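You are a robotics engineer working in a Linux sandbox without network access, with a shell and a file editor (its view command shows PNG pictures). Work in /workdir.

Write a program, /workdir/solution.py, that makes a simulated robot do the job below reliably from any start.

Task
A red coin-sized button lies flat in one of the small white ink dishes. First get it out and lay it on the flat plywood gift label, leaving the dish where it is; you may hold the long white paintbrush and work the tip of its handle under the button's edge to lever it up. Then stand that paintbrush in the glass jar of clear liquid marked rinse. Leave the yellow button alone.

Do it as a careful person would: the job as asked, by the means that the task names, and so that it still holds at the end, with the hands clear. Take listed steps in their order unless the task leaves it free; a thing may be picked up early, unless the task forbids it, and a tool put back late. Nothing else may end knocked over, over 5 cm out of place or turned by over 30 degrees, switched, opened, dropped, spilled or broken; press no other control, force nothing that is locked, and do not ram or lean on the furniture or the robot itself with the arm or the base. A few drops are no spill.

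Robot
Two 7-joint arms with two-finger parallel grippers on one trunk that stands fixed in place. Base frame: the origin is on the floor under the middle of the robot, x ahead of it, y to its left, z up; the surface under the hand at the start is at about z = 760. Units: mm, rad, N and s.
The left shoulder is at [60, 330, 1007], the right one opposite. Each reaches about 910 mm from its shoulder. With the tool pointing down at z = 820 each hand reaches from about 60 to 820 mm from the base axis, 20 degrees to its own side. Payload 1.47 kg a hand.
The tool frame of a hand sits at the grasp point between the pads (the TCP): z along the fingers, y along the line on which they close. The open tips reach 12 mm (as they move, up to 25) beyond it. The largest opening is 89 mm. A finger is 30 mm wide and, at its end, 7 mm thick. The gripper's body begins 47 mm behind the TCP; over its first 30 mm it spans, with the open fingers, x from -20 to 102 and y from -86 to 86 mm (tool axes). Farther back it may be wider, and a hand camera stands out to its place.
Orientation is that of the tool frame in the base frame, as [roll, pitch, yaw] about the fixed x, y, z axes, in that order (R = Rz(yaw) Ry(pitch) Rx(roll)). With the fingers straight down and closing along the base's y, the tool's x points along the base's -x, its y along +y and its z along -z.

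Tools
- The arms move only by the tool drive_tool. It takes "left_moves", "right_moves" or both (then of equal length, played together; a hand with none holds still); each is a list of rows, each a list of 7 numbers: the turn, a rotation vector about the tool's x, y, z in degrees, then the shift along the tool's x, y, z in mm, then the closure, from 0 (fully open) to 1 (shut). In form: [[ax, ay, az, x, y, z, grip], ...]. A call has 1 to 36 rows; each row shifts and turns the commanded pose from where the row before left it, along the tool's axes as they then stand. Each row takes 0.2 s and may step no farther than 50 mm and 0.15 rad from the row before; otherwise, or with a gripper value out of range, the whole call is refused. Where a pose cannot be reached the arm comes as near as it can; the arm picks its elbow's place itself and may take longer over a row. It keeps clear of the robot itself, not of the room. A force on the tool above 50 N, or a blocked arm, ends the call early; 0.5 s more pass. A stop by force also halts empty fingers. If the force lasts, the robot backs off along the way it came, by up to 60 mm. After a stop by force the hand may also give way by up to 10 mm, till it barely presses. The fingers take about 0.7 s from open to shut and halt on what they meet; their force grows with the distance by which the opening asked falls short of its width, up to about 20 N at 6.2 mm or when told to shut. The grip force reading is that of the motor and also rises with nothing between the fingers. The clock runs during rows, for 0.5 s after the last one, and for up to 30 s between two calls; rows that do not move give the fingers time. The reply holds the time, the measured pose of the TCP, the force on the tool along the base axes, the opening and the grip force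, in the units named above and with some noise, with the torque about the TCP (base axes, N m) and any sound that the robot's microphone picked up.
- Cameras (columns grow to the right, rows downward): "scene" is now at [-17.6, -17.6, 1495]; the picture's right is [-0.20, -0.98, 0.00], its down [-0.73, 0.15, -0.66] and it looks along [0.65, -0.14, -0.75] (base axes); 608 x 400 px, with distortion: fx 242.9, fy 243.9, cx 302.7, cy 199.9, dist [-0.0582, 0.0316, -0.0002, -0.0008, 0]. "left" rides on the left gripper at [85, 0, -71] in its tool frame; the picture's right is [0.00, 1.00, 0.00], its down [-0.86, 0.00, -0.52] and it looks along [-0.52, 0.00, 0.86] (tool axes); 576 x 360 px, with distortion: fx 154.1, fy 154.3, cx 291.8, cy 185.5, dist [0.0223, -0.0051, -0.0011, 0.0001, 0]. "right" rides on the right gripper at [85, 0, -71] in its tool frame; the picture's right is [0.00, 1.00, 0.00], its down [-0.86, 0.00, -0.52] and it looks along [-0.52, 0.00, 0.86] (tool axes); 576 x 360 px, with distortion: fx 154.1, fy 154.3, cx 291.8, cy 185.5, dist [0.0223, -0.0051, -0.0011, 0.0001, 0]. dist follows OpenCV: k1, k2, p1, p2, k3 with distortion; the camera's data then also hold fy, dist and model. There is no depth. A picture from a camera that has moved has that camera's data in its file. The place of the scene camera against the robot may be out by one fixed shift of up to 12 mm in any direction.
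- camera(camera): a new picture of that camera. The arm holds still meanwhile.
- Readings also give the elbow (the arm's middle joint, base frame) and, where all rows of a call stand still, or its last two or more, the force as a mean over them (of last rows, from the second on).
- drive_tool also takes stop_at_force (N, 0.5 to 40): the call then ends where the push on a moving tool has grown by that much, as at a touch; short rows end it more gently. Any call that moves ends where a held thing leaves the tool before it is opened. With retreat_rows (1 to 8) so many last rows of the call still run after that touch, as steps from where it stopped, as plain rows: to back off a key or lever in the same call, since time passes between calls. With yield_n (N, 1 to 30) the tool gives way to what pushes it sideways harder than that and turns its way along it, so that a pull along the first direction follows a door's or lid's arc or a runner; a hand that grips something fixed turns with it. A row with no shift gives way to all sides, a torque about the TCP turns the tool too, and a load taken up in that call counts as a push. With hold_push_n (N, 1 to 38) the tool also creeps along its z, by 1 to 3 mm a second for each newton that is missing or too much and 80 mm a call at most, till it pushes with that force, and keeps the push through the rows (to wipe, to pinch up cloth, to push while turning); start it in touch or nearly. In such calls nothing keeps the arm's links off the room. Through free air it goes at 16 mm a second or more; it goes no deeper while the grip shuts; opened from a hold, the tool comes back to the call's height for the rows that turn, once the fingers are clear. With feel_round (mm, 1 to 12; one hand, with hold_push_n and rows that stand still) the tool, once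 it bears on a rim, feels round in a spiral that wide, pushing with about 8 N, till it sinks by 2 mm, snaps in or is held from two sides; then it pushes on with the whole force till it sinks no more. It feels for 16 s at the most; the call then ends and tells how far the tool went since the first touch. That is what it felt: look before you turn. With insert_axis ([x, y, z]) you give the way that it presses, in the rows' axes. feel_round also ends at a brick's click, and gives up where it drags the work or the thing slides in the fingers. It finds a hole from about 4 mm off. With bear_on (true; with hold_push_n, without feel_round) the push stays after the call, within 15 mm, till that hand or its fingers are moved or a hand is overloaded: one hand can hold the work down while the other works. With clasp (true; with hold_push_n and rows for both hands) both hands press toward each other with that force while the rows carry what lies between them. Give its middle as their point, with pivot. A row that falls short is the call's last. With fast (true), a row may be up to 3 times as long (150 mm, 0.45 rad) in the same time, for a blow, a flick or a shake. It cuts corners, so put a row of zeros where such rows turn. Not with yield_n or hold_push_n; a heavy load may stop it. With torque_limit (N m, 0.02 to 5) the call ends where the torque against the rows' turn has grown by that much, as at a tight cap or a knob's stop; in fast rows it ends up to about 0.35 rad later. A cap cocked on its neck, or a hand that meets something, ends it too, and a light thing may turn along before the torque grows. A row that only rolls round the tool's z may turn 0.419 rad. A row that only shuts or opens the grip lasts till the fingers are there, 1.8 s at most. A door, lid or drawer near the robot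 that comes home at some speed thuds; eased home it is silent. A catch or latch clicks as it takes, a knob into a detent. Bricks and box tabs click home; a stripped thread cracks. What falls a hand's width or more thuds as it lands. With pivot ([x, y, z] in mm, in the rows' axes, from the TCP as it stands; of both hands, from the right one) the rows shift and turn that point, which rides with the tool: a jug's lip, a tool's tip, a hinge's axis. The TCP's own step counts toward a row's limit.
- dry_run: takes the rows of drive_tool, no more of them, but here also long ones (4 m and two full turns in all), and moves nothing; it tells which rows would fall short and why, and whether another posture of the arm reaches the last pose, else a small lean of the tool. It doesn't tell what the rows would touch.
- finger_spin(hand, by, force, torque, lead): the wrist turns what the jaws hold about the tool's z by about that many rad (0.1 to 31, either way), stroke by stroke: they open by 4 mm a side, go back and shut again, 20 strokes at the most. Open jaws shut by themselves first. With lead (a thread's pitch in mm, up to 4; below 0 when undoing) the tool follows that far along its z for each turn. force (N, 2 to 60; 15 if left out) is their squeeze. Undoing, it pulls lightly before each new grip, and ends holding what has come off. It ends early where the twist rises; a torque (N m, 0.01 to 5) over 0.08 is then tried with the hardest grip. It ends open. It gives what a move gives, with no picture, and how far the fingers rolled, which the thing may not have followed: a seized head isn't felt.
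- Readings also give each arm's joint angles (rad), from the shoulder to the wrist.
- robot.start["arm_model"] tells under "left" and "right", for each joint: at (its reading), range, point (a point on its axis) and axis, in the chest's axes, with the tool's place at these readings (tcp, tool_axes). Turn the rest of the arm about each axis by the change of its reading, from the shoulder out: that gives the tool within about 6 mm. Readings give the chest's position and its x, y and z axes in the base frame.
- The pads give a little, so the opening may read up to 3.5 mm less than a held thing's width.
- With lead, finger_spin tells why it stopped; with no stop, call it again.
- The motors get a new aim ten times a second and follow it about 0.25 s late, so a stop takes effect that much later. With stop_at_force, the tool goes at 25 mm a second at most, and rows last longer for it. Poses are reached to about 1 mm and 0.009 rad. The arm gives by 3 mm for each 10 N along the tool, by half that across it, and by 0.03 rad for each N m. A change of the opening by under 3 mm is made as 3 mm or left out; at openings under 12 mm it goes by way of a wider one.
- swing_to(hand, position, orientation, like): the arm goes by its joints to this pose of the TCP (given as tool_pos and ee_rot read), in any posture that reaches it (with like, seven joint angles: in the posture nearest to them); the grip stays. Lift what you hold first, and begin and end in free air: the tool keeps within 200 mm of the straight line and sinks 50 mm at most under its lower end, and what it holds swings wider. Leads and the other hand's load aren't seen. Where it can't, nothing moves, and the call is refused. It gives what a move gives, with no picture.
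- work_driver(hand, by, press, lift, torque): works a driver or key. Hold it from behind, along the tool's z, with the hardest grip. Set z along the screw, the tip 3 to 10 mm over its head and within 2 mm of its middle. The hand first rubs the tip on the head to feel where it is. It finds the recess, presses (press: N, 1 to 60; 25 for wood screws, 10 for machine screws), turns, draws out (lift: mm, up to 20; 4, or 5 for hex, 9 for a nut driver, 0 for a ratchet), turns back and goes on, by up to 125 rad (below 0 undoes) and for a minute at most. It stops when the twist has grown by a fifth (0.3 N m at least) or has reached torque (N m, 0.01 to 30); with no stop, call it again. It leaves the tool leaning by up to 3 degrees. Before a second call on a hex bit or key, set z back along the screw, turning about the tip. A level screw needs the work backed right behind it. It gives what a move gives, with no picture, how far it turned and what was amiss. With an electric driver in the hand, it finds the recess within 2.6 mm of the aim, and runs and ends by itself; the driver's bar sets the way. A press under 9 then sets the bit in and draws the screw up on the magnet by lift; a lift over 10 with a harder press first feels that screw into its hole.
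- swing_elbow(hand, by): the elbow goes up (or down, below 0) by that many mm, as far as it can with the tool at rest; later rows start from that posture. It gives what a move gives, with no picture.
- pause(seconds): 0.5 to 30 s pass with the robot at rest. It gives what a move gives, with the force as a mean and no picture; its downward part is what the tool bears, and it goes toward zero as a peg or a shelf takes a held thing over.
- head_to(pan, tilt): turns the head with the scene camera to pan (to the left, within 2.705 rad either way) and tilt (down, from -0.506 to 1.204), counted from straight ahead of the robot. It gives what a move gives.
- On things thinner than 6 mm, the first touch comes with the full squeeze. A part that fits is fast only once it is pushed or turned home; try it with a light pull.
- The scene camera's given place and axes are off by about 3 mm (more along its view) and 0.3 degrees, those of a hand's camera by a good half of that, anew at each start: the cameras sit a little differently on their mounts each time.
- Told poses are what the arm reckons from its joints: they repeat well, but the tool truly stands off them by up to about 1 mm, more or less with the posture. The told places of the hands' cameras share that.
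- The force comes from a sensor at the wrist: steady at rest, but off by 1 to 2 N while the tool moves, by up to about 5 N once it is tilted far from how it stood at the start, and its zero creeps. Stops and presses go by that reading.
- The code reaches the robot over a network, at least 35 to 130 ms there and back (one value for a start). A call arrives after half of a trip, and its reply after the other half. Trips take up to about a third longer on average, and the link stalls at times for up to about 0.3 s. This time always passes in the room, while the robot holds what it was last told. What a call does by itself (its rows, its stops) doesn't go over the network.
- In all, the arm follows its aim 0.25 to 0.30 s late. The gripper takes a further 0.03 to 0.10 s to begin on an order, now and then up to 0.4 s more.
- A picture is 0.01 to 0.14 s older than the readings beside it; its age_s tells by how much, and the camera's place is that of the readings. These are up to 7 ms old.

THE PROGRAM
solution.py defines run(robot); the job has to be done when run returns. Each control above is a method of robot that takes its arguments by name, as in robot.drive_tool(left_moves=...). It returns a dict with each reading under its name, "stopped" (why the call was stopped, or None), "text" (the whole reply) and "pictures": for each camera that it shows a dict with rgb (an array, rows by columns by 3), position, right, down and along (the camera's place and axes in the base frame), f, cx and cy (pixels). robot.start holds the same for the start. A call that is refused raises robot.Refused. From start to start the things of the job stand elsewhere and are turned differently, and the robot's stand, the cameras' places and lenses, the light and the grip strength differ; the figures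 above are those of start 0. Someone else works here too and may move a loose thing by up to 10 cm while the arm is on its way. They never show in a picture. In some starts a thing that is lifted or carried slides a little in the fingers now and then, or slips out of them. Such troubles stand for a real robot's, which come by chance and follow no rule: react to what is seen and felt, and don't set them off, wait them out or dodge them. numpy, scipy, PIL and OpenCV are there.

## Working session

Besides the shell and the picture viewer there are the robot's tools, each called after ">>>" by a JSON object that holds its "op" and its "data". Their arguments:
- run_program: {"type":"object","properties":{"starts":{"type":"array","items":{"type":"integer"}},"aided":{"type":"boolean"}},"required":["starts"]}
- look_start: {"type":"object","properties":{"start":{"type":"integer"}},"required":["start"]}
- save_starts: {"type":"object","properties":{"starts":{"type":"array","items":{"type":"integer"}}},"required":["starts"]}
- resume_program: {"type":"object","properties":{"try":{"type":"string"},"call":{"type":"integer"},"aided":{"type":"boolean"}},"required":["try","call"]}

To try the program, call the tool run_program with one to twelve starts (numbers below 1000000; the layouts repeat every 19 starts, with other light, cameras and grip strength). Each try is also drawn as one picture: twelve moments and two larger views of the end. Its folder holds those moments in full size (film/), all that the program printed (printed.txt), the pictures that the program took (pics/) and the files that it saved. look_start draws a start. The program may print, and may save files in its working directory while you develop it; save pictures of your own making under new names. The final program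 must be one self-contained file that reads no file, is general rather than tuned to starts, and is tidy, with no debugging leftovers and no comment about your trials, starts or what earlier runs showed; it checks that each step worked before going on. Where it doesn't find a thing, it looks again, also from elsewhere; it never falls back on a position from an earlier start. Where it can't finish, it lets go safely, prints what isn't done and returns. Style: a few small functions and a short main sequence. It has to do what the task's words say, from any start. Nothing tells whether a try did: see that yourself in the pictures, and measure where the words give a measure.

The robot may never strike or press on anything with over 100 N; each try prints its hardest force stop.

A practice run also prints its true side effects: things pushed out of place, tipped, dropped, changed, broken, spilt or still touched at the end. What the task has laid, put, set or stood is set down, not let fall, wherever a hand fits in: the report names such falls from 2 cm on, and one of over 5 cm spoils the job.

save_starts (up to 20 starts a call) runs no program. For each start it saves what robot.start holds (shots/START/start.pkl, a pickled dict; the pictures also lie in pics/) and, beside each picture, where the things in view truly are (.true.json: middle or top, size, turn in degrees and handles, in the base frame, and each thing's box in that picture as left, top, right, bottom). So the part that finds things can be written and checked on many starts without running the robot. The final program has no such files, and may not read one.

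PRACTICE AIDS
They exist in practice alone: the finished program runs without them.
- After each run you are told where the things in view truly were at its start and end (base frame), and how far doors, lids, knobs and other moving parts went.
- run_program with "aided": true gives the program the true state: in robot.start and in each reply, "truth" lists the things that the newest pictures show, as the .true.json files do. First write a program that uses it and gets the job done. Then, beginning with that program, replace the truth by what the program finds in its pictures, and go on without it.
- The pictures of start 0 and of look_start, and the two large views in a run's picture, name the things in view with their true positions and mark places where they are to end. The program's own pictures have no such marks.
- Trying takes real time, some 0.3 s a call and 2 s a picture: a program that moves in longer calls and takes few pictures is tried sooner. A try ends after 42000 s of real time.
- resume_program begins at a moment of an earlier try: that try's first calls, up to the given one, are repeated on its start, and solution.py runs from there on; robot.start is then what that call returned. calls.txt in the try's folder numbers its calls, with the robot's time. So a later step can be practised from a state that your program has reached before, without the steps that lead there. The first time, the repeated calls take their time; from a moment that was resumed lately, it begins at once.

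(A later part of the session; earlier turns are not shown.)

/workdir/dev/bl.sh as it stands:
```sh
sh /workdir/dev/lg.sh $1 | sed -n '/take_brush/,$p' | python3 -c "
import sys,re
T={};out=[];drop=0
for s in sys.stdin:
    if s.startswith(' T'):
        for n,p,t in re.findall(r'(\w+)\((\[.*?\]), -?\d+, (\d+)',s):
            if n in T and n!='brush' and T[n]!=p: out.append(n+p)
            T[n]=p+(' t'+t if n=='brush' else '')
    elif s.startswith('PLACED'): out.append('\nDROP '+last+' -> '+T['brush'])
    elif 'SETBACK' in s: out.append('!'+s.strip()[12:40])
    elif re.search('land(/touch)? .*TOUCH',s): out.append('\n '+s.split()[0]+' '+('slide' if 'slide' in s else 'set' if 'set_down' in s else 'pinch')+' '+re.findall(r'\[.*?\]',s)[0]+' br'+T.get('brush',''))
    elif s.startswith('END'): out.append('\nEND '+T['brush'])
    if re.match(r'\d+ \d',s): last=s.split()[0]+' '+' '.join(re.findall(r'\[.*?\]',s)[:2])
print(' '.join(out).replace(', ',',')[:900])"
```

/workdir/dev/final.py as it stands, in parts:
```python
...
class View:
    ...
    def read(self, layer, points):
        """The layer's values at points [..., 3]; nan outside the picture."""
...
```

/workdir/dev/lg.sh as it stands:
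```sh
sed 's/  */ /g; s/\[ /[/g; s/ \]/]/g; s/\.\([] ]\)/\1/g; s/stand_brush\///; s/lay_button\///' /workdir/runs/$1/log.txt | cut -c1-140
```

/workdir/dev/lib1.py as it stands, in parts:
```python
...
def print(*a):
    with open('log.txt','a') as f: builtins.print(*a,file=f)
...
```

>>> {"op": "run_program", "data": {"starts": [0,1,9,11,12], "aided": true}}

```text
start 0: the program ran to its end; ended at 394 s after 245 calls; force stops 0; side effects: none; picture: runs/036_start0/film.png
truly, at the start (base frame, mm): red two-hole button middle [749.0, 84.0, 768.0], turned -90.0 degrees; plywood gift label middle [304.0, 13.0, 761.0], turned 20.0 degrees; white filbert brush middle [711.0, 27.0, 767.0], turned 47.0 degrees; rinse jar middle [349.0, -199.0, 792.0], turned -13.0 degrees; yellow two-hole button middle [400.0, -50.0, 762.0], turned -90.0 degrees; platform lid middle [611.0, 279.0, 774.0], turned to -0.2 degrees (shut 0.0, open 172.0); stamping platform middle [612.0, 281.0, 769.0], turned -90.0 degrees; unglazed tile coaster middle [590.0, -385.0, 764.0], turned -90.0 degrees; dish of thinned peach ink middle [749.0, 84.0, 769.0], turned -90.0 degrees; black ink cube lid middle [750.0, 260.0, 776.0], turned -90.0 degrees; black ink cube middle [750.0, 260.0, 768.0], turned -90.0 degrees; grey foam cleaning dauber middle [630.0, -470.0, 795.0], turned -90.0 degrees; three-colour ink swatch middle [782.0, 165.0, 761.0], its own corners [[750.0, 196.0, 760.0], [750.0, 133.0, 762.0], [813.0, 133.0, 762.0], [813.0, 196.0, 760.0]], 100% lying open
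truly, at the end (base frame, mm): red two-hole button middle [309.0, 11.0, 765.0], turned -128.0 degrees; plywood gift label middle [304.0, 13.0, 761.0], turned 20.0 degrees; white filbert brush middle [386.0, -170.0, 853.0], turned 39.0 degrees; rinse jar middle [349.0, -199.0, 792.0], turned -13.0 degrees; yellow two-hole button middle [375.0, -56.0, 762.0], turned -93.0 degrees; unglazed tile coaster middle [590.0, -385.0, 764.0], turned -90.0 degrees
truly, parts that move: platform lid turns from 0 (shut) to 172 (open) degrees: -0.2 at the start, -0.2 to -0.2 on the way, -0.2 at the end; spray pump slides from 0 (shut) to 6 (open) mm: -0 at the start, -0 to -0 on the way, -0 at the end
True True ['drop.', 'drop.', 'drop.', 'the brush could not be ', 'the held thing slipped ']

start 1: the program ran to its end; ended at 246 s after 151 calls; force stops 0; side effects: brush was dropped, not set down; picture: runs/036_start1/film.png
truly, at the start (base frame, mm): red two-hole button middle [749.0, 34.0, 768.0], turned -90.0 degrees; plywood gift label middle [314.0, -16.0, 761.0], turned 45.0 degrees; white filbert brush middle [711.0, -23.0, 767.0], turned 47.0 degrees; rinse jar middle [489.0, -179.0, 792.0], turned -84.0 degrees; yellow two-hole button middle [400.0, -100.0, 762.0], turned -90.0 degrees; unglazed tile coaster middle [590.0, -435.0, 764.0], turned -90.0 degrees; platform lid middle [611.0, 229.0, 774.0], turned to -0.2 degrees (shut 0.0, open 172.0)
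truly, at the end (base frame, mm): plywood gift label middle [314.0, -16.0, 761.0], turned 45.0 degrees; white filbert brush middle [530.0, -156.0, 853.0], turned -59.0 degrees; rinse jar middle [489.0, -179.0, 792.0], turned -84.0 degrees; yellow two-hole button middle [400.0, -100.0, 762.0], turned -90.0 degrees; unglazed tile coaster middle [590.0, -435.0, 764.0], turned -90.0 degrees; rose ink cap middle [816.0, -257.0, 843.0], turned -90.0 degrees; spray pump middle [810.0, -323.0, 858.0], slid to -0.0 (shut 0.0, open 6.0); stained paper towel middle [758.0, -103.0, 762.0], its own corners [[612.0, -14.0, 762.0], [620.0, -203.0, 762.0], [905.0, -191.0, 762.0], [897.0, -2.0, 762.0]], 100% lying open; craft mat middle [761.0, -105.0, 761.0], turned -90.0 degrees; white card middle [762.0, -99.0, 763.0], its own corners [[708.0, -29.0, 763.0], [708.0, -169.0, 763.0], [816.0, -169.0, 763.0], [816.0, -30.0, 763.0]], 100% lying open; clean mixing dish middle [710.0, -435.0, 767.0], turned -90.0 degrees; grey foam cleaning dauber middle [630.0, -520.0, 795.0], turned -90.0 degrees; rose ink bottle middle [816.0, -257.0, 811.0], turned -90.0 degrees; alcohol spray bottle middle [810.0, -323.0, 803.0], turned -90.0 degrees
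truly, parts that move: platform lid turns from 0 (shut) to 172 (open) degrees: -0.2 at the start, -0.2 to -0.2 on the way, -0.2 at the end; spray pump slides from 0 (shut) to 6 (open) mm: -0 at the start, -0 to -0 on the way, -0 at the end
True True ['drop.', 'drop.', 'drop.']

start 9: the program ran to its end; ended at 265 s after 146 calls; force stops 0; side effects: none; picture: runs/036_start9/film.png
truly, at the start (base frame, mm): red two-hole button middle [749.0, 134.0, 768.0], turned -90.0 degrees; plywood gift label middle [325.0, 23.0, 761.0], turned -59.0 degrees; white filbert brush middle [711.0, 77.0, 767.0], turned 47.0 degrees; rinse jar middle [460.0, -177.0, 792.0], turned -124.0 degrees; yellow two-hole button middle [400.0, 0.0, 762.0], turned -90.0 degrees; unglazed tile coaster middle [590.0, -335.0, 764.0], turned -90.0 degrees; grey foam cleaning dauber middle [630.0, -420.0, 795.0], turned -90.0 degrees; spray pump middle [810.0, -223.0, 858.0], slid to -0.0 (shut 0.0, open 6.0); rose ink cap middle [816.0, -157.0, 843.0], turned -90.0 degrees; clean mixing dish middle [710.0, -335.0, 767.0], turned -90.0 degrees; sponge middle [620.0, 630.0, 776.0]
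truly, at the end (base frame, mm): red two-hole button middle [327.0, 22.0, 765.0], turned -123.0 degrees; plywood gift label middle [325.0, 23.0, 761.0], turned -59.0 degrees; white filbert brush middle [503.0, -154.0, 854.0], turned 18.0 degrees; rinse jar middle [460.0, -177.0, 792.0], turned -124.0 degrees; yellow two-hole button middle [400.0, 0.0, 762.0], turned -90.0 degrees; unglazed tile coaster middle [590.0, -335.0, 764.0], turned -90.0 degrees; grey foam cleaning dauber middle [630.0, -420.0, 795.0], turned -90.0 degrees; clean mixing dish middle [710.0, -335.0, 767.0], turned -90.0 degrees; spray pump middle [810.0, -223.0, 858.0], slid to -0.0 (shut 0.0, open 6.0); felt ink dauber middle [690.0, -420.0, 795.0], turned -90.0 degrees; rose ink cap middle [816.0, -157.0, 843.0], turned -90.0 degrees; alcohol spray bottle middle [810.0, -223.0, 803.0], turned -90.0 degrees
truly, parts that move: spray pump slides from 0 (shut) to 6 (open) mm: -0 at the start, -0 to -0 on the way, -0 at the end; platform lid turns from 0 (shut) to 172 (open) degrees: -0.2 at the start, -0.2 to -0.2 on the way, -0.2 at the end
True True ['drop.', 'drop.', 'drop.']

start 11: the program ran to its end; ended at 226 s after 146 calls; force stops 0; side effects: none; picture: runs/036_start11/film.png
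truly, at the start (base frame, mm): red two-hole button middle [749.0, 134.0, 768.0], turned -90.0 degrees; plywood gift label middle [498.0, 74.0, 761.0], turned 158.0 degrees; white filbert brush middle [711.0, 77.0, 767.0], turned 47.0 degrees; rinse jar middle [320.0, 58.0, 792.0], turned -28.0 degrees; yellow two-hole button middle [400.0, 0.0, 762.0], turned -90.0 degrees; platform lid middle [611.0, 329.0, 774.0], turned to -0.2 degrees (shut 0.0, open 172.0); stamping platform middle [612.0, 331.0, 769.0], turned -90.0 degrees
truly, at the end (base frame, mm): red two-hole button middle [500.0, 74.0, 765.0], turned -105.0 degrees; plywood gift label middle [498.0, 74.0, 761.0], turned 158.0 degrees; white filbert brush middle [360.0, 83.0, 853.0], turned 88.0 degrees; rinse jar middle [320.0, 58.0, 792.0], turned -28.0 degrees; yellow two-hole button middle [400.0, 0.0, 762.0], turned -90.0 degrees
truly, parts that move: platform lid turns from 0 (shut) to 172 (open) degrees: -0.2 at the start, -0.2 to -0.2 on the way, -0.2 at the end; spray pump slides from 0 (shut) to 6 (open) mm: -0 at the start, -0 to -0 on the way, -0 at the end
True True ['drop.', 'drop.', 'drop.']

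start 12: the program ran to its end; ended at 228 s after 149 calls; force stops 0; side effects: none; picture: runs/036_start12/film.png
truly, at the start (base frame, mm): red two-hole button middle [749.0, 84.0, 768.0], turned -90.0 degrees; plywood gift label middle [427.0, 221.0, 761.0], turned 9.0 degrees; white filbert brush middle [711.0, 27.0, 767.0], turned 47.0 degrees; rinse jar middle [514.0, -270.0, 792.0], turned 172.0 degrees; yellow two-hole button middle [400.0, -50.0, 762.0], turned -90.0 degrees; platform lid middle [611.0, 279.0, 774.0], turned to -0.2 degrees (shut 0.0, open 172.0); stamping platform middle [612.0, 281.0, 769.0], turned -90.0 degrees
truly, at the end (base frame, mm): plywood gift label middle [427.0, 221.0, 761.0], turned 9.0 degrees; white filbert brush middle [558.0, -253.0, 853.0], turned -98.0 degrees; rinse jar middle [514.0, -270.0, 792.0], turned 172.0 degrees; unglazed tile coaster middle [590.0, -385.0, 764.0], turned -90.0 degrees; grey foam cleaning dauber middle [630.0, -470.0, 795.0], turned -90.0 degrees; clean mixing dish middle [710.0, -385.0, 767.0], turned -90.0 degrees; spray pump middle [810.0, -273.0, 858.0], slid to -0.0 (shut 0.0, open 6.0); felt ink dauber middle [690.0, -470.0, 795.0], turned -90.0 degrees; rose ink cap middle [816.0, -207.0, 843.0], turned -90.0 degrees; alcohol spray bottle middle [810.0, -273.0, 803.0], turned -90.0 degrees; rose ink bottle middle [816.0, -207.0, 811.0], turned -90.0 degrees; peach ink cap middle [858.0, -211.0, 843.0], turned -90.0 degrees; stained paper towel middle [758.0, -53.0, 762.0], its own corners [[612.0, 35.0, 762.0], [620.0, -154.0, 762.0], [905.0, -141.0, 762.0], [896.0, 48.0, 762.0]], 100% lying open; craft mat middle [761.0, -55.0, 761.0], turned -90.0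 degrees; white card middle [762.0, -49.0, 763.0], its own corners [[708.0, 21.0, 763.0], [708.0, -119.0, 763.0], [816.0, -119.0, 763.0], [816.0, 20.0, 763.0]], 100% lying open
truly, parts that move: platform lid turns from 0 (shut) to 172 (open) degrees: -0.2 at the start, -0.2 to -0.2 on the way, -0.2 at the end; spray pump slides from 0 (shut) to 6 (open) mm: -0 at the start, -0 to -0 on the way, -0 at the end
True True ['drop.', 'drop.', 'drop.']
```

```bash
cd /workdir; cp dev/final.py solution.py; for s in 0 1 9 11 12; do echo "== $s"; sh dev/bl.sh 036_start$s | cut -c1-130 | head -14; done
```

```text
== 0

 104 pinch [716.6 21.6 789.3] br 
DROP 119 [564.5 -73.4 899.3] [-179 -2 -48] -> [567,-63,765] t89 
 128 pinch [572.9 -70.5 785.2] br[567,-63,765] t89 
DROP 146 [443.9 -138.6 912.3] [180 16 -75] -> [436,-117,765] t90 
 155 pinch [438.3 -125.7 785.4] br[436,-117,765] t90 yel[375,-56,762] 
DROP 167 [438.9 -126.2 849.3] [-180 0 -72] -> [448,-114,765] t90 
 176 pinch [451.5 -124.1 785.2] br[435,-178,765] t90 !the brush could not be picke 
 196 pinch [448.8 -214.8 785.1] br[435,-178,765] t90 
 219 pinch [451.6 -218.6 785.5] br[447,-209,765] t90 
END [386,-170,853] t139
== 1

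 51 pinch [714.2 -26.6 790.6] br 
DROP 67 [569.3 -80.2 934.5] [-180 30 -111] -> [592,-5,765] t91 
 76 pinch [589.1 -14 786.9] br[592,-5,765] t91 
DROP 92 [566 -106.2 907.6] [180 8 -57] -> [570,-100,765] t89 
 101 pinch [574 -109.3 785.3] br[570,-100,765] t89 
DROP 117 [543 -69.1 925.7] [-180 30 -98] -> [549,-23,765] t90 
 126 pinch [547.1 -32.7 785.1] br[549,-23,765] t90 
END [530,-156,853] t139
== 9

 50 pinch [718.8 71.8 788.1] br 
DROP 68 [589 -106.8 946.8] [180 54 -147] -> [724,-12,768] t90 
 77 pinch [714 -17.5 790.1] br[724,-12,768] t90 
DROP 90 [676.7 -38 900] [-174 3 -122] -> [717,-35,768] t90 
 99 pinch [711.1 -41.8 791] br[717,-35,768] t90 
DROP 111 [659.6 -63.4 899.7] [-173 -2 -85] -> [674,-42,767] t90 
 120 pinch [673.3 -52 789.5] br[674,-42,767] t90 
END [503,-154,854] t138
== 11

 51 pinch [717.9 72.5 788.3] br 
DROP 67 [443.7 139.3 948.6] [180 56 -141] -> [547,224,778] t98 
 78 pinch [542.2 217.9 800.9] br[547,224,778] t98 
DROP 93 [401.3 128.9 906.9] [-180 7 -48] -> [397,148,765] t89 
 102 pinch [403.5 141.2 785.1] br[397,148,765] t89 
DROP 112 [403.4 141.2 824.2] [-180 0 -39] -> [395,147,765] t89 
 121 pinch [404.2 141 785.1] br[395,147,765] t89 
END [360,83,853] t139
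== 12

 49 pinch [716 22.8 788.7] br 
DROP 65 [579.8 -188.1 903.7] [-179 -6 -54] -> [581,-191,765] t89 
 74 pinch [585.1 -194.8 786.5] br[581,-191,765] t89 
DROP 90 [557.5 -141.8 925.1] [-171 19 -101] -> [565,-108,765] t90 
 99 pinch [563.7 -116.9 784.6] br[565,-108,765] t90 
DROP 115 [565.2 -170 906.9] [-177 0 -62] -> [565,-167,765] t90 
 124 pinch [569.3 -174 785.6] br[565,-167,765] t90 
END [558,-253,853] t139
```

```bash
cd /workdir; sh dev/lg.sh 036_start0 | sed -n '/^20[3-9] /,/^212 /p' | cut -c1-135 | head -30; sh dev/lg.sh 036_start0 | grep -B3 "yel(\[375" | cut -c1-130
```

```text
203 334.4 take_brush/pick_up/touch [448.6 -214.7 785.3] [-180 0 -67] w 10.8 0.1 F [0 0 -0.1] TOUCH
 T brush([434, -178, 765], -37, 90)
204 335.8 take_brush/pick_up/grip [448.7 -214.6 785.3] [-180 0 -67] w 10.0 4.0 F [-0.1 -0.1 -0.1] 
 T brush([433, -179, 765], -155, 90)
205 341.4 take_brush/pick_up/grip [448.7 -214.7 785.3] [-180 0 -67] w 10.0 4.8 F [0 -0.2 -0.1] 
 T brush([433, -179, 765], -149, 90)
206 342.4 take_brush/pick_up/grip [448.7 -214.7 785.3] [-180 0 -67] w 10.0 19.7 F [0.1 -0.2 -0.2] 
207 344.0 take_brush/rise [448.7 -214.8 798.7] [-180 0 -67] w 10.0 19.6 F [-0.1 -0.1 -0.3] 
 T brush([433, -179, 778], -150, 90)
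208 344.8 take_brush/rise [448.5 -214.7 805.5] [-180 0 -67] w 10.0 19.3 F [0.1 -0.1 -0.6] 
 T brush([433, -179, 785], -148, 90)
209 345.9 take_brush/set_down/land [461 -242.4 815.3] [180 0 -67] w 8.8 2.1 F [-0.3 -0.4 0] 
 T brush([447, -209, 772], -68, 88)
210 346.3 take_brush/set_down/land [460.6 -241.9 814.9] [180 0 -67] w 0.0 16.3 F [-0.2 -0.3 0] stopped in row 1 (left hand): the held t
 T brush([447, -209, 765], -68, 90)
211 348.8 withdraw/rise [438 -209.8 1039.4] [180 0 -67] w 0.0 16.4 F [0.4 -0.2 -1] 
212 349.8 take_brush/grip [437.8 -209.9 1039.6] [180 0 -67] w 26.8 0.0 F [0.1 -0.3 -0.4] 
161 261.6 take_brush/pick_up/grip [438.3 -125.6 786.3] [180 0 -72] w 10.8 0.1 F [-0.2 -0.1 -0.3] 
162 263.2 take_brush/pick_up/touch [438.5 -125.7 785.4] [180 0 -72] w 10.8 0.0 F [-0.3 0.1 0.1] TOUCH
163 264.6 take_brush/pick_up/grip [438.3 -125.7 785.5] [180 0 -72] w 10.0 4.8 F [-0.3 0.1 -0.4] 
 T brush([435, -117, 765], 18, 90) yel([375, -56, 762], -93, 0)
```

```bash
cd /workdir; cp dev/final.py dev/final_r036.py; cp dev/final.py solution.py; python3 -m pyflakes solution.py 2>&1 | head -3; awk 'length>125{print FILENAME": "FNR": "length}' solution.py; wc -l solution.py; grep -n "open(\|truth\|import " solution.py; python3 - <<'EOF'
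import ast,re
s=open('/workdir/solution.py').read(); t=ast.parse(s)
names=[n.name for n in ast.walk(t) if isinstance(n,(ast.FunctionDef,ast.ClassDef))]
print('unused:',[n for n in names if len(re.findall(r'\b'+n+r'\b',s))<2])
EOF
sed -n '/^def grip_offset/,$p' solution.py | sed -n '1,12p;40,125p'
```

```text
python3.13: No module named pyflakes
solution.py: 213: 126
solution.py: 487: 128
622 solution.py
5:from collections import namedtuple
6:from contextlib import suppress
8:import cv2
9:import numpy as np
10:from scipy.ndimage import map_coordinates
11:from scipy.spatial.transform import Rotation
unused: ['run']
def grip_offset(arm, brush):
    """How far ahead of the brush's balance point the fingers clear the dishes, and the knuckles the jar."""
    for offset in (0, 30, -30, 60, -60, -90):
        fingers, knuckles = (footprint(brush, offset + np.arange(-75, -44, 5), [-half, half]) for half in (21, 52))
        if min([room(dish, fingers) for dish in arm.dishes] + [room(arm.seen[JAR].at, np.r_[fingers, knuckles])]) > 41:
            return offset
    raise Setback("there is no room to take the brush")


# ---------------------------------------------------------------- the button

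def button_pose(point, turn, lean):

# ---------------------------------------------------------------- the brush

def take_brush(arm):
    """Pick the brush up at its balance point; if there is no room there, first lay it farther along."""
    for _ in range(3):
        arm.grip(26.5)
        brush = find(arm, BRUSH)
        way = grip_offset(arm, brush) * heading(brush.yaw)
        position, axes = look_pose(BRUSH, brush._replace(at=brush.at + way))
        require(pick_up(arm, position + (DESK + 18 - BRUSH.hover) * UP, axes, 9), "the brush could not be picked up")
        if not way.any():
            del arm.seen[BRUSH]
            return
        arm.rise(DESK + 20)
        set_down(arm, arm.taken_at[0] + way, axes)
    raise Setback("the brush could not be laid clear")


def jar_poses(jar, tip, pitch, roll, azimuth):
    """The poses with the held brush, bristles down and slanting toward azimuth: beside, above and in the jar."""
    axes = rotation(180 + roll, 57, azimuth) @ rotation(0, pitch, 0)
    return [(jar + out * heading(azimuth) + up * UP - axes @ tip, axes) for out, up in ((-110, 90), (3, 90), (20, 8))]


def jar_approach(arm, jar, tip, pitch):
    """The roll and azimuth for the brush that suit the arm best."""
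    def strain(way):
        stretches = [stretch(*pose) for pose in jar_poses(jar, tip, pitch, *way)]
        return abs(way[0]) + 0.2 * abs(way[1] - bearing(jar) + 90) + 5 * max(0, max(stretches) - 620)
    for way in sorted(grid(range(-60, 61, 20), bearing(jar) + np.arange(-140, 141, 20)), key=strain)[:20]:
        routes = (arm.rows(*pose) for pose in jar_poses(jar, tip, pitch, *way)[:2])
        if all("short" not in arm.robot.dry_run(left_moves=rows[:36])["text"] for rows in routes):
            return way
    raise Setback("the jar is out of reach")


def brush_stands(view, jar, azimuth):
    """Whether the black ferrule shows in the upper middle of the jar."""
    window = jar + grid(range(36, 61, 2), range(-9, 10)) @ np.array([UP, heading(azimuth + 90)])
    return rank(view.read("dark", window[None]), 0.9)[0] > 0.16


def stand_brush(arm):
    """Take the brush, lower its bristles to the jar's floor and let it lean on the rim."""
    take_brush(arm)
    arm.rise(BRUSH.hover)
    jar = find(arm, JAR).at
    tip, pitch = brush_in_hand(arm)
    roll, azimuth = jar_approach(arm, jar, tip, pitch)
    arm.go(*jar_poses(jar, tip, pitch, roll, azimuth)[0])
    _, above, inside = jar_poses(jar, *brush_in_hand(arm), roll, azimuth)
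    with suppress(Setback):     # a brush that slips out now may still come to stand in the jar
        arm.go(*above)
        arm.move(*inside, 8, stop_at_force=3)
    require(arm.taken_at is None or arm.position[2] < inside[0][2] + 15, "the brush did not go into the jar")
    let_go(arm)
    arm.grip(30)
    arm.shift(-70 * arm.axes[:, 2])
    require(brush_stands(arm.view(), jar, azimuth), "the brush does not stand in the jar")


# ---------------------------------------------------------------- the job

def achieve(step, arm):
    """Try a step until it has worked; tells whether it has."""
    for _ in range(ATTEMPTS):
        try:
            step(arm)
            return True
        except (Setback, arm.robot.Refused) as setback:
            print(f"Setback: {setback}.")
            withdraw(arm)
    return False


def run(robot):
    arm = Arm(robot)
    robot.swing_to(hand="right", position=[200, -600, 1080], orientation=[np.pi, 0, np.pi / 2],
                   like=robot.start["right_joint angles"])
    if not achieve(lay_button, arm):
        print("Not done: the button is not on the label, and the brush is not in the jar.")
    elif not achieve(stand_brush, arm):
        print("Not done: the brush is not in the jar.")
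    withdraw(arm)
```

>>> {"op": "run_program", "data": {"starts": [107,108,109,110,111,112,113,114,115,116]}}

```text
start 107: the program ran to its end; ended at 112 s after 73 calls; force stops 0; side effects: none; picture: runs/037_start107/film.png
truly, at the start (base frame, mm): red two-hole button middle [749.0, 84.0, 768.0], turned -90.0 degrees; plywood gift label middle [427.0, 221.0, 761.0], turned 9.0 degrees; white filbert brush middle [711.0, 27.0, 767.0], turned 47.0 degrees; rinse jar middle [514.0, -270.0, 792.0], turned 172.0 degrees; yellow two-hole button middle [400.0, -50.0, 762.0], turned -90.0 degrees
truly, at the end (base frame, mm): red two-hole button middle [428.0, 220.0, 765.0], turned -88.0 degrees; plywood gift label middle [427.0, 221.0, 761.0], turned 9.0 degrees; white filbert brush middle [558.0, -253.0, 852.0], turned -64.0 degrees; rinse jar middle [514.0, -270.0, 792.0], turned 172.0 degrees; unglazed tile coaster middle [590.0, -385.0, 764.0], turned -90.0 degrees; grey foam cleaning dauber middle [630.0, -470.0, 795.0], turned -90.0 degrees; clean mixing dish middle [710.0, -385.0, 767.0], turned -90.0 degrees; spray pump middle [810.0, -273.0, 858.0], slid to -0.0 (shut 0.0, open 6.0); felt ink dauber middle [690.0, -470.0, 795.0], turned -90.0 degrees; rose ink cap middle [816.0, -207.0, 843.0], turned -90.0 degrees; alcohol spray bottle middle [810.0, -273.0, 803.0], turned -90.0 degrees; rose ink bottle middle [816.0, -207.0, 811.0], turned -90.0 degrees; peach ink cap middle [858.0, -211.0, 843.0], turned -90.0 degrees; stained paper towel middle [758.0, -53.0, 762.0], its own corners [[611.0, 35.0, 762.0], [620.0, -154.0, 762.0], [905.0, -140.0, 762.0], [896.0, 48.0, 762.0]], 100% lying open; craft mat middle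 [761.0, -55.0, 761.0], turned -90.0 degrees; white card middle [762.0, -49.0, 763.0], its own corners [[708.0, 21.0, 763.0], [708.0, -119.0, 763.0], [816.0, -119.0, 763.0], [816.0, 21.0, 763.0]], 100% lying open
truly, parts that move: platform lid turns from 0 (shut) to 172 (open) degrees: -0.2 at the start, -0.2 to -0.2 on the way, -0.2 at the end; spray pump slides from 0 (shut) to 6 (open) mm: -0 at the start, -0 to -0 on the way, -0 at the end

start 108: the program ran to its end; ended at 356 s after 230 calls; force stops 0; side effects: none; picture: runs/037_start108/film.png
truly, at the start (base frame, mm): red two-hole button middle [699.0, 84.0, 768.0], turned -90.0 degrees; plywood gift label middle [449.0, -19.0, 761.0], turned 32.0 degrees; white filbert brush middle [661.0, 27.0, 767.0], turned 47.0 degrees; rinse jar middle [392.0, 111.0, 792.0], turned 170.0 degrees; yellow two-hole button middle [350.0, -50.0, 762.0], turned -90.0 degrees; platform lid middle [561.0, 279.0, 774.0], turned to -0.2 degrees (shut 0.0, open 172.0); stamping platform middle [562.0, 281.0, 769.0], turned -90.0 degrees; unglazed tile coaster middle [540.0, -385.0, 764.0], turned -90.0 degrees
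truly, at the end (base frame, mm): red two-hole button middle [454.0, -20.0, 765.0], turned -111.0 degrees; plywood gift label middle [449.0, -19.0, 761.0], turned 32.0 degrees; white filbert brush middle [427.0, 143.0, 853.0], turned -4.0 degrees; rinse jar middle [392.0, 111.0, 792.0], turned 170.0 degrees; yellow two-hole button middle [350.0, -50.0, 762.0], turned -90.0 degrees; platform lid middle [561.0, 279.0, 774.0], turned to -0.2 degrees (shut 0.0, open 172.0); stamping platform middle [562.0, 281.0, 769.0], turned -90.0 degrees; dish of thinned peach ink middle [699.0, 84.0, 769.0], turned -90.0 degrees
truly, parts that move: platform lid turns from 0 (shut) to 172 (open) degrees: -0.2 at the start, -0.2 to -0.2 on the way, -0.2 at the end; spray pump slides from 0 (shut) to 6 (open) mm: -0 at the start, -0 to -0 on the way, -0 at the end; ink pad lid turns from 0 (shut) to 180 (open) degrees: 180 at the start, 180 to 180 on the way, 180 at the end
Setback: the plywood label was not found.
Setback: the rinse jar was not found.
Setback: the plywood label was not found.
Setback: the plywood label was not found.
Setback: the rinse jar was not found.
Setback: the rinse jar was not found.
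Setback: the plywood label was not found.
Setback: the held thing slipped out.

start 109: the program ran to its end; ended at 117 s after 73 calls; force stops 0; side effects: none; picture: runs/037_start109/film.png
truly, at the start (base frame, mm): red two-hole button middle [749.0, 134.0, 768.0], turned -90.0 degrees; plywood gift label middle [337.0, 142.0, 761.0], turned -61.0 degrees; white filbert brush middle [711.0, 77.0, 767.0], turned 47.0 degrees; rinse jar middle [536.0, 39.0, 792.0], turned 87.0 degrees; yellow two-hole button middle [400.0, 0.0, 762.0], turned -90.0 degrees; unglazed tile coaster middle [590.0, -335.0, 764.0], turned -90.0 degrees
truly, at the end (base frame, mm): red two-hole button middle [337.0, 142.0, 765.0], turned -109.0 degrees; plywood gift label middle [337.0, 142.0, 761.0], turned -61.0 degrees; white filbert brush middle [567.0, 73.0, 853.0], turned -41.0 degrees; rinse jar middle [536.0, 39.0, 792.0], turned 87.0 degrees; yellow two-hole button middle [400.0, 0.0, 762.0], turned -90.0 degrees; stained paper towel middle [758.0, -2.0, 762.0], its own corners [[612.0, 87.0, 762.0], [620.0, -102.0, 762.0], [904.0, -91.0, 762.0], [897.0, 98.0, 762.0]], 100% lying open; white card middle [762.0, 1.0, 763.0], its own corners [[709.0, 71.0, 763.0], [707.0, -68.0, 763.0], [815.0, -69.0, 763.0], [817.0, 70.0, 763.0]], 100% lying open; craft mat middle [761.0, -5.0, 761.0], turned -90.0 degrees; dish of thinned peach ink middle [749.0, 134.0, 769.0], turned -90.0 degrees; rose ink cap middle [816.0, -157.0, 843.0], turned -90.0 degrees; platform lid middle [611.0, 329.0, 774.0], turned to -0.2 degrees (shut 0.0, open 172.0); rose ink bottle middle [816.0, -157.0, 811.0], turned -90.0 degrees; stamping platform middle [612.0, 331.0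, 769.0], turned -90.0 degrees; peach ink cap middle [858.0, -161.0, 843.0], turned -90.0 degrees; three-colour ink swatch middle [782.0, 215.0, 761.0], its own corners [[750.0, 246.0, 760.0], [750.0, 183.0, 762.0], [813.0, 183.0, 762.0], [813.0, 246.0, 760.0]], 100% lying open; dish of thinned rose ink middle [843.0, 131.0, 769.0], turned -90.0 degrees
truly, parts that move: platform lid turns from 0 (shut) to 172 (open) degrees: -0.2 at the start, -0.2 to -0.2 on the way, -0.2 at the end; spray pump slides from 0 (shut) to 6 (open) mm: -0 at the start, -0 to -0 on the way, -0 at the end

start 110: the program ran to its end; ended at 121 s after 76 calls; force stops 0; side effects: none; picture: runs/037_start110/film.png
truly, at the start (base frame, mm): red two-hole button middle [749.0, 34.0, 768.0], turned -90.0 degrees; plywood gift label middle [416.0, -188.0, 761.0], turned -55.0 degrees; white filbert brush middle [711.0, -23.0, 767.0], turned 47.0 degrees; rinse jar middle [408.0, -318.0, 792.0], turned 177.0 degrees; sponge middle [620.0, 530.0, 776.0]; yellow two-hole button middle [400.0, -100.0, 762.0], turned -90.0 degrees; unglazed tile coaster middle [590.0, -435.0, 764.0], turned -90.0 degrees; grey foam cleaning dauber middle [630.0, -520.0, 795.0], turned -90.0 degrees
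truly, at the end (base frame, mm): red two-hole button middle [417.0, -189.0, 765.0], turned -122.0 degrees; plywood gift label middle [416.0, -188.0, 761.0], turned -55.0 degrees; white filbert brush middle [452.0, -304.0, 852.0], turned -78.0 degrees; rinse jar middle [408.0, -318.0, 792.0], turned 177.0 degrees; yellow two-hole button middle [400.0, -100.0, 762.0], turned -90.0 degrees; unglazed tile coaster middle [590.0, -435.0, 764.0], turned -90.0 degrees; grey foam cleaning dauber middle [630.0, -520.0, 795.0], turned -90.0 degrees
truly, parts that move: platform lid turns from 0 (shut) to 172 (open) degrees: -0.2 at the start, -0.2 to -0.2 on the way, -0.2 at the end; spray pump slides from 0 (shut) to 6 (open) mm: -0 at the start, -0 to -0 on the way, -0 at the end

start 111: the program ran to its end; ended at 117 s after 74 calls; force stops 0; side effects: none; picture: runs/037_start111/film.png
truly, at the start (base frame, mm): red two-hole button middle [749.0, 34.0, 768.0], turned -90.0 degrees; plywood gift label middle [515.0, 79.0, 761.0], turned 7.0 degrees; white filbert brush middle [711.0, -23.0, 767.0], turned 47.0 degrees; rinse jar middle [486.0, -339.0, 792.0], turned -146.0 degrees; yellow two-hole button middle [400.0, -100.0, 762.0], turned -90.0 degrees; sponge middle [620.0, 530.0, 776.0]; unglazed tile coaster middle [590.0, -435.0, 764.0], turned -90.0 degrees
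truly, at the end (base frame, mm): red two-hole button middle [518.0, 79.0, 765.0], turned -109.0 degrees; plywood gift label middle [515.0, 79.0, 761.0], turned 7.0 degrees; white filbert brush middle [532.0, -331.0, 853.0], turned -60.0 degrees; rinse jar middle [486.0, -339.0, 792.0], turned -146.0 degrees; unglazed tile coaster middle [590.0, -435.0, 764.0], turned -90.0 degrees; yellow two-hole button middle [400.0, -100.0, 762.0], turned -90.0 degrees; grey foam cleaning dauber middle [630.0, -520.0, 795.0], turned -90.0 degrees; clean mixing dish middle [710.0, -435.0, 767.0], turned -90.0 degrees; spray pump middle [810.0, -323.0, 858.0], slid to -0.0 (shut 0.0, open 6.0); felt ink dauber middle [690.0, -520.0, 795.0], turned -90.0 degrees; rose ink cap middle [816.0, -257.0, 843.0], turned -90.0 degrees; alcohol spray bottle middle [810.0, -323.0, 803.0], turned -90.0 degrees; rose ink bottle middle [816.0, -257.0, 811.0], turned -90.0 degrees; peach ink cap middle [858.0, -261.0, 843.0], turned -90.0 degrees; stained paper towel middle [758.0, -102.0, 762.0], its own corners [[612.0, -14.0, 762.0], [620.0, -202.0, 762.0], [904.0, -191.0, 762.0], [897.0, -2.0, 762.0]], 100% lying open; craft mat middle [761.0, -105.0, 761.0], turned -90.0 degrees
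truly, parts that move: platform lid turns from 0 (shut) to 172 (open) degrees: -0.2 at the start, -0.2 to -0.2 on the way, -0.2 at the end; spray pump slides from 0 (shut) to 6 (open) mm: -0 at the start, -0 to -0 on the way, -0 at the end

start 112: the program ran to its end; ended at 118 s after 76 calls; force stops 0; side effects: none; picture: runs/037_start112/film.png
truly, at the start (base frame, mm): red two-hole button middle [749.0, 84.0, 768.0], turned -90.0 degrees; plywood gift label middle [432.0, 37.0, 761.0], turned 176.0 degrees; white filbert brush middle [711.0, 27.0, 767.0], turned 47.0 degrees; rinse jar middle [485.0, -89.0, 792.0], turned 168.0 degrees; platform lid middle [611.0, 279.0, 774.0], turned to -0.2 degrees (shut 0.0, open 172.0); yellow two-hole button middle [400.0, -50.0, 762.0], turned -90.0 degrees; stamping platform middle [612.0, 281.0, 769.0], turned -90.0 degrees; black ink cube lid middle [750.0, 260.0, 776.0], turned -90.0 degrees; black ink cube middle [750.0, 260.0, 768.0], turned -90.0 degrees; dish of thinned peach ink middle [749.0, 84.0, 769.0], turned -90.0 degrees
truly, at the end (base frame, mm): red two-hole button middle [433.0, 36.0, 765.0], turned -109.0 degrees; plywood gift label middle [432.0, 37.0, 761.0], turned 176.0 degrees; white filbert brush middle [521.0, -59.0, 852.0], turned -72.0 degrees; rinse jar middle [485.0, -89.0, 792.0], turned 168.0 degrees; yellow two-hole button middle [400.0, -50.0, 762.0], turned -90.0 degrees; unglazed tile coaster middle [590.0, -385.0, 764.0], turned -90.0 degrees; stained paper towel middle [758.0, -53.0, 762.0], its own corners [[611.0, 35.0, 762.0], [620.0, -154.0, 762.0], [905.0, -140.0, 762.0], [896.0, 49.0, 762.0]], 100% lying open; craft mat middle [761.0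, -55.0, 761.0], turned -90.0 degrees; white card middle [762.0, -49.0, 763.0], its own corners [[708.0, 21.0, 763.0], [708.0, -119.0, 763.0], [816.0, -119.0, 763.0], [816.0, 21.0, 763.0]], 100% lying open; rose ink cap middle [816.0, -207.0, 843.0], turned -90.0 degrees; spray pump middle [810.0, -273.0, 858.0], slid to -0.0 (shut 0.0, open 6.0); dish of thinned peach ink middle [749.0, 83.0, 769.0], turned -90.0 degrees; rose ink bottle middle [816.0, -207.0, 811.0], turned -90.0 degrees
truly, parts that move: platform lid turns from 0 (shut) to 172 (open) degrees: -0.2 at the start, -0.2 to -0.2 on the way, -0.2 at the end; spray pump slides from 0 (shut) to 6 (open) mm: -0 at the start, -0 to -0 on the way, -0 at the end

start 113: the program ran to its end; ended at 112 s after 73 calls; force stops 0; side effects: none; picture: runs/037_start113/film.png
truly, at the start (base frame, mm): red two-hole button middle [699.0, 34.0, 768.0], turned -90.0 degrees; plywood gift label middle [418.0, 233.0, 761.0], turned 72.0 degrees; white filbert brush middle [661.0, -22.0, 767.0], turned 47.0 degrees; rinse jar middle [475.0, -236.0, 792.0], turned 40.0 degrees; yellow two-hole button middle [350.0, -100.0, 762.0], turned -90.0 degrees; platform lid middle [561.0, 229.0, 774.0], turned to -0.2 degrees (shut 0.0, open 172.0); stamping platform middle [562.0, 231.0, 769.0], turned -90.0 degrees
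truly, at the end (base frame, mm): plywood gift label middle [418.0, 233.0, 761.0], turned 72.0 degrees; white filbert brush middle [521.0, -231.0, 852.0], turned -86.0 degrees; rinse jar middle [475.0, -236.0, 792.0], turned 40.0 degrees; yellow two-hole button middle [350.0, -100.0, 762.0], turned -90.0 degrees; unglazed tile coaster middle [540.0, -435.0, 764.0], turned -90.0 degrees; spray pump middle [760.0, -323.0, 858.0], slid to -0.0 (shut 0.0, open 6.0); rose ink cap middle [766.0, -257.0, 843.0], turned -90.0 degrees; grey foam cleaning dauber middle [580.0, -520.0, 795.0], turned -90.0 degrees; clean mixing dish middle [660.0, -435.0, 767.0], turned -90.0 degrees; stained paper towel middle [708.0, -102.0, 762.0], its own corners [[562.0, -13.0, 762.0], [570.0, -202.0, 762.0], [854.0, -191.0, 762.0], [847.0, -2.0, 762.0]], 100% lying open; craft mat middle [711.0, -105.0, 761.0], turned -90.0 degrees; rose ink bottle middle [766.0, -257.0, 811.0], turned -90.0 degrees; alcohol spray bottle middle [760.0, -323.0, 803.0], turned -90.0 degrees; white card middle [712.0, -99.0, 763.0], its own corners [[659.0, -28.0, 763.0], [657.0, -168.0, 763.0], [765.0, -169.0, 763.0], [767.0, -30.0, 763.0]], 100% lying open; peach ink cap middle [808.0, -261.0, 843.0], turned -90.0 degrees; felt ink dauber middle [640.0, -520.0, 795.0], turned -90.0 degrees
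truly, parts that move: platform lid turns from 0 (shut) to 172 (open) degrees: -0.2 at the start, -0.2 to -0.2 on the way, -0.2 at the end; ink pad lid turns from 0 (shut) to 180 (open) degrees: 180 at the start, 180 to 180 on the way, 180 at the end; spray pump slides from 0 (shut) to 6 (open) mm: -0 at the start, -0 to -0 on the way, -0 at the end

start 114: the program ran to its end; ended at 114 s after 73 calls; force stops 0; side effects: none; picture: runs/037_start114/film.png
truly, at the start (base frame, mm): red two-hole button middle [749.0, 84.0, 768.0], turned -90.0 degrees; plywood gift label middle [304.0, 13.0, 761.0], turned 20.0 degrees; white filbert brush middle [711.0, 27.0, 767.0], turned 47.0 degrees; rinse jar middle [349.0, -199.0, 792.0], turned -13.0 degrees; yellow two-hole button middle [400.0, -50.0, 762.0], turned -90.0 degrees
truly, at the end (base frame, mm): red two-hole button middle [310.0, 14.0, 765.0], turned -122.0 degrees; plywood gift label middle [304.0, 13.0, 761.0], turned 20.0 degrees; white filbert brush middle [387.0, -171.0, 852.0], turned -64.0 degrees; rinse jar middle [349.0, -199.0, 792.0], turned -13.0 degrees; yellow two-hole button middle [400.0, -50.0, 762.0], turned -90.0 degrees; unglazed tile coaster middle [590.0, -385.0, 764.0], turned -90.0 degrees
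truly, parts that move: platform lid turns from 0 (shut) to 172 (open) degrees: -0.2 at the start, -0.2 to -0.2 on the way, -0.2 at the end; spray pump slides from 0 (shut) to 6 (open) mm: -0 at the start, -0 to -0 on the way, -0 at the end

start 115: the program ran to its end; ended at 116 s after 75 calls; force stops 0; side effects: none; picture: runs/037_start115/film.png
truly, at the start (base frame, mm): red two-hole button middle [749.0, 34.0, 768.0], turned -90.0 degrees; plywood gift label middle [314.0, -16.0, 761.0], turned 45.0 degrees; white filbert brush middle [711.0, -23.0, 767.0], turned 47.0 degrees; rinse jar middle [489.0, -179.0, 792.0], turned -84.0 degrees; yellow two-hole button middle [400.0, -100.0, 762.0], turned -90.0 degrees; unglazed tile coaster middle [590.0, -435.0, 764.0], turned -90.0 degrees; sponge middle [620.0, 530.0, 776.0]; stained paper towel middle [758.0, -102.0, 762.0], its own corners [[612.0, -14.0, 762.0], [620.0, -203.0, 762.0], [904.0, -191.0, 762.0], [897.0, -2.0, 762.0]], 100% lying open; rose ink cap middle [816.0, -257.0, 843.0], turned -90.0 degrees; craft mat middle [761.0, -105.0, 761.0], turned -90.0 degrees; white card middle [762.0, -99.0, 763.0], its own corners [[709.0, -29.0, 762.0], [708.0, -169.0, 763.0], [816.0, -169.0, 763.0], [817.0, -30.0, 763.0]], 100% lying open; spray pump middle [810.0, -323.0, 858.0], slid to -0.0 (shut 0.0, open 6.0)
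truly, at the end (base frame, mm): red two-hole button middle [316.0, -16.0, 765.0], turned -134.0 degrees; plywood gift label middle [314.0, -16.0, 761.0], turned 45.0 degrees; white filbert brush middle [529.0, -156.0, 853.0], turned -58.0 degrees; rinse jar middle [489.0, -179.0, 792.0], turned -84.0 degrees; yellow two-hole button middle [400.0, -100.0, 762.0], turned -90.0 degrees; unglazed tile coaster middle [590.0, -435.0, 764.0], turned -90.0 degrees; rose ink cap middle [816.0, -257.0, 843.0], turned -90.0 degrees; spray pump middle [810.0, -323.0, 858.0], slid to -0.0 (shut 0.0, open 6.0); stained paper towel middle [758.0, -102.0, 762.0], its own corners [[613.0, -13.0, 762.0], [619.0, -202.0, 762.0], [904.0, -192.0, 762.0], [897.0, -3.0, 762.0]], 100% lying open; craft mat middle [761.0, -105.0, 761.0], turned -90.0 degrees; white card middle [762.0, -99.0, 763.0], its own corners [[709.0, -28.0, 763.0], [707.0, -168.0, 763.0], [815.0, -169.0, 763.0], [817.0, -30.0, 763.0]], 100% lying open; rose ink bottle middle [816.0, -257.0, 811.0], turned -90.0 degrees; clean mixing dish middle [710.0, -435.0, 767.0], turned -90.0 degrees; grey foam cleaning dauber middle [630.0, -520.0, 795.0], turned -90.0 degrees; alcohol spray bottle middle [810.0, -323.0, 803.0], turned -90.0 degrees; peach ink cap middle [858.0, -261.0, 843.0], turned -90.0 degrees
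truly, parts that move: spray pump slides from 0 (shut) to 6 (open) mm: -0 at the start, -0 to -0 on the way, -0 at the end; platform lid turns from 0 (shut) to 172 (open) degrees: -0.2 at the start, -0.2 to -0.2 on the way, -0.2 at the end

start 116: the program ran to its end; ended at 112 s after 73 calls; force stops 0; side effects: none; picture: runs/037_start116/film.png
truly, at the start (base frame, mm): red two-hole button middle [699.0, 34.0, 768.0], turned -90.0 degrees; plywood gift label middle [311.0, 58.0, 761.0], turned -13.0 degrees; white filbert brush middle [661.0, -22.0, 767.0], turned 47.0 degrees; rinse jar middle [501.0, -38.0, 792.0], turned 70.0 degrees; yellow two-hole button middle [350.0, -100.0, 762.0], turned -90.0 degrees; platform lid middle [561.0, 229.0, 774.0], turned to -0.2 degrees (shut 0.0, open 172.0); stamping platform middle [562.0, 231.0, 769.0], turned -90.0 degrees
truly, at the end (base frame, mm): red two-hole button middle [313.0, 56.0, 765.0], turned -112.0 degrees; plywood gift label middle [311.0, 58.0, 761.0], turned -13.0 degrees; white filbert brush middle [536.0, -6.0, 852.0], turned -54.0 degrees; rinse jar middle [501.0, -38.0, 792.0], turned 70.0 degrees; yellow two-hole button middle [350.0, -100.0, 762.0], turned -90.0 degrees; stained paper towel middle [708.0, -102.0, 762.0], its own corners [[562.0, -13.0, 762.0], [570.0, -202.0, 762.0], [854.0, -191.0, 762.0], [847.0, -2.0, 762.0]], 100% lying open; white card middle [712.0, -99.0, 763.0], its own corners [[659.0, -29.0, 763.0], [657.0, -168.0, 763.0], [765.0, -169.0, 763.0], [767.0, -30.0, 763.0]], 100% lying open; dish of thinned peach ink middle [699.0, 34.0, 769.0], turned -90.0 degrees; craft mat middle [711.0, -105.0, 761.0], turned -90.0 degrees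; platform lid middle [561.0, 229.0, 774.0], turned to -0.2 degrees (shut 0.0, open 172.0); rose ink cap middle [766.0, -257.0, 843.0], turned -90.0 degrees; stamping platform middle [562.0, 231.0, 769.0], turned -90.0 degrees; three-colour ink swatch middle [732.0, 115.0, 761.0], its own corners [[700.0, 146.0, 760.0], [700.0, 84.0, 762.0], [763.0, 84.0, 762.0], [763.0, 146.0, 760.0]], 100% lying open; rose ink bottle middle [766.0, -257.0, 811.0], turned -90.0 degrees; dish of thinned rose ink middle [793.0, 31.0, 769.0], turned -90.0 degrees; peach ink cap middle [808.0, -261.0, 843.0], turned -90.0 degrees
truly, parts that move: platform lid turns from 0 (shut) to 172 (open) degrees: -0.2 at the start, -0.2 to -0.2 on the way, -0.2 at the end
```

```bash
cd /workdir; python3 - <<'EOF'
import cv2,glob,numpy as np
def P(s): return sorted(glob.glob(f'runs/037_start{s}/pics/*left.png'),key=lambda f:int(f.split('/')[-1].split('_')[0]))
ims=[]
for f in P(108)[:6]+P(113)[-8:-6]+P(113)[-1:]:
    im=cv2.imread(f); sat=(im[:180].max(axis=2)>=247).mean(); im=cv2.resize(im,(432,270),interpolation=cv2.INTER_AREA); cv2.putText(im,f[14:17]+' '+f[-12:-9]+f' {sat:.2f}',(3,260),0,.6,(0,0,255),2); ims.append(im)
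cv2.imwrite('v.png',np.vstack([np.hstack(ims[i:i+3]) for i in (0,3,6)]))
EOF
```

```text
(no output)
```

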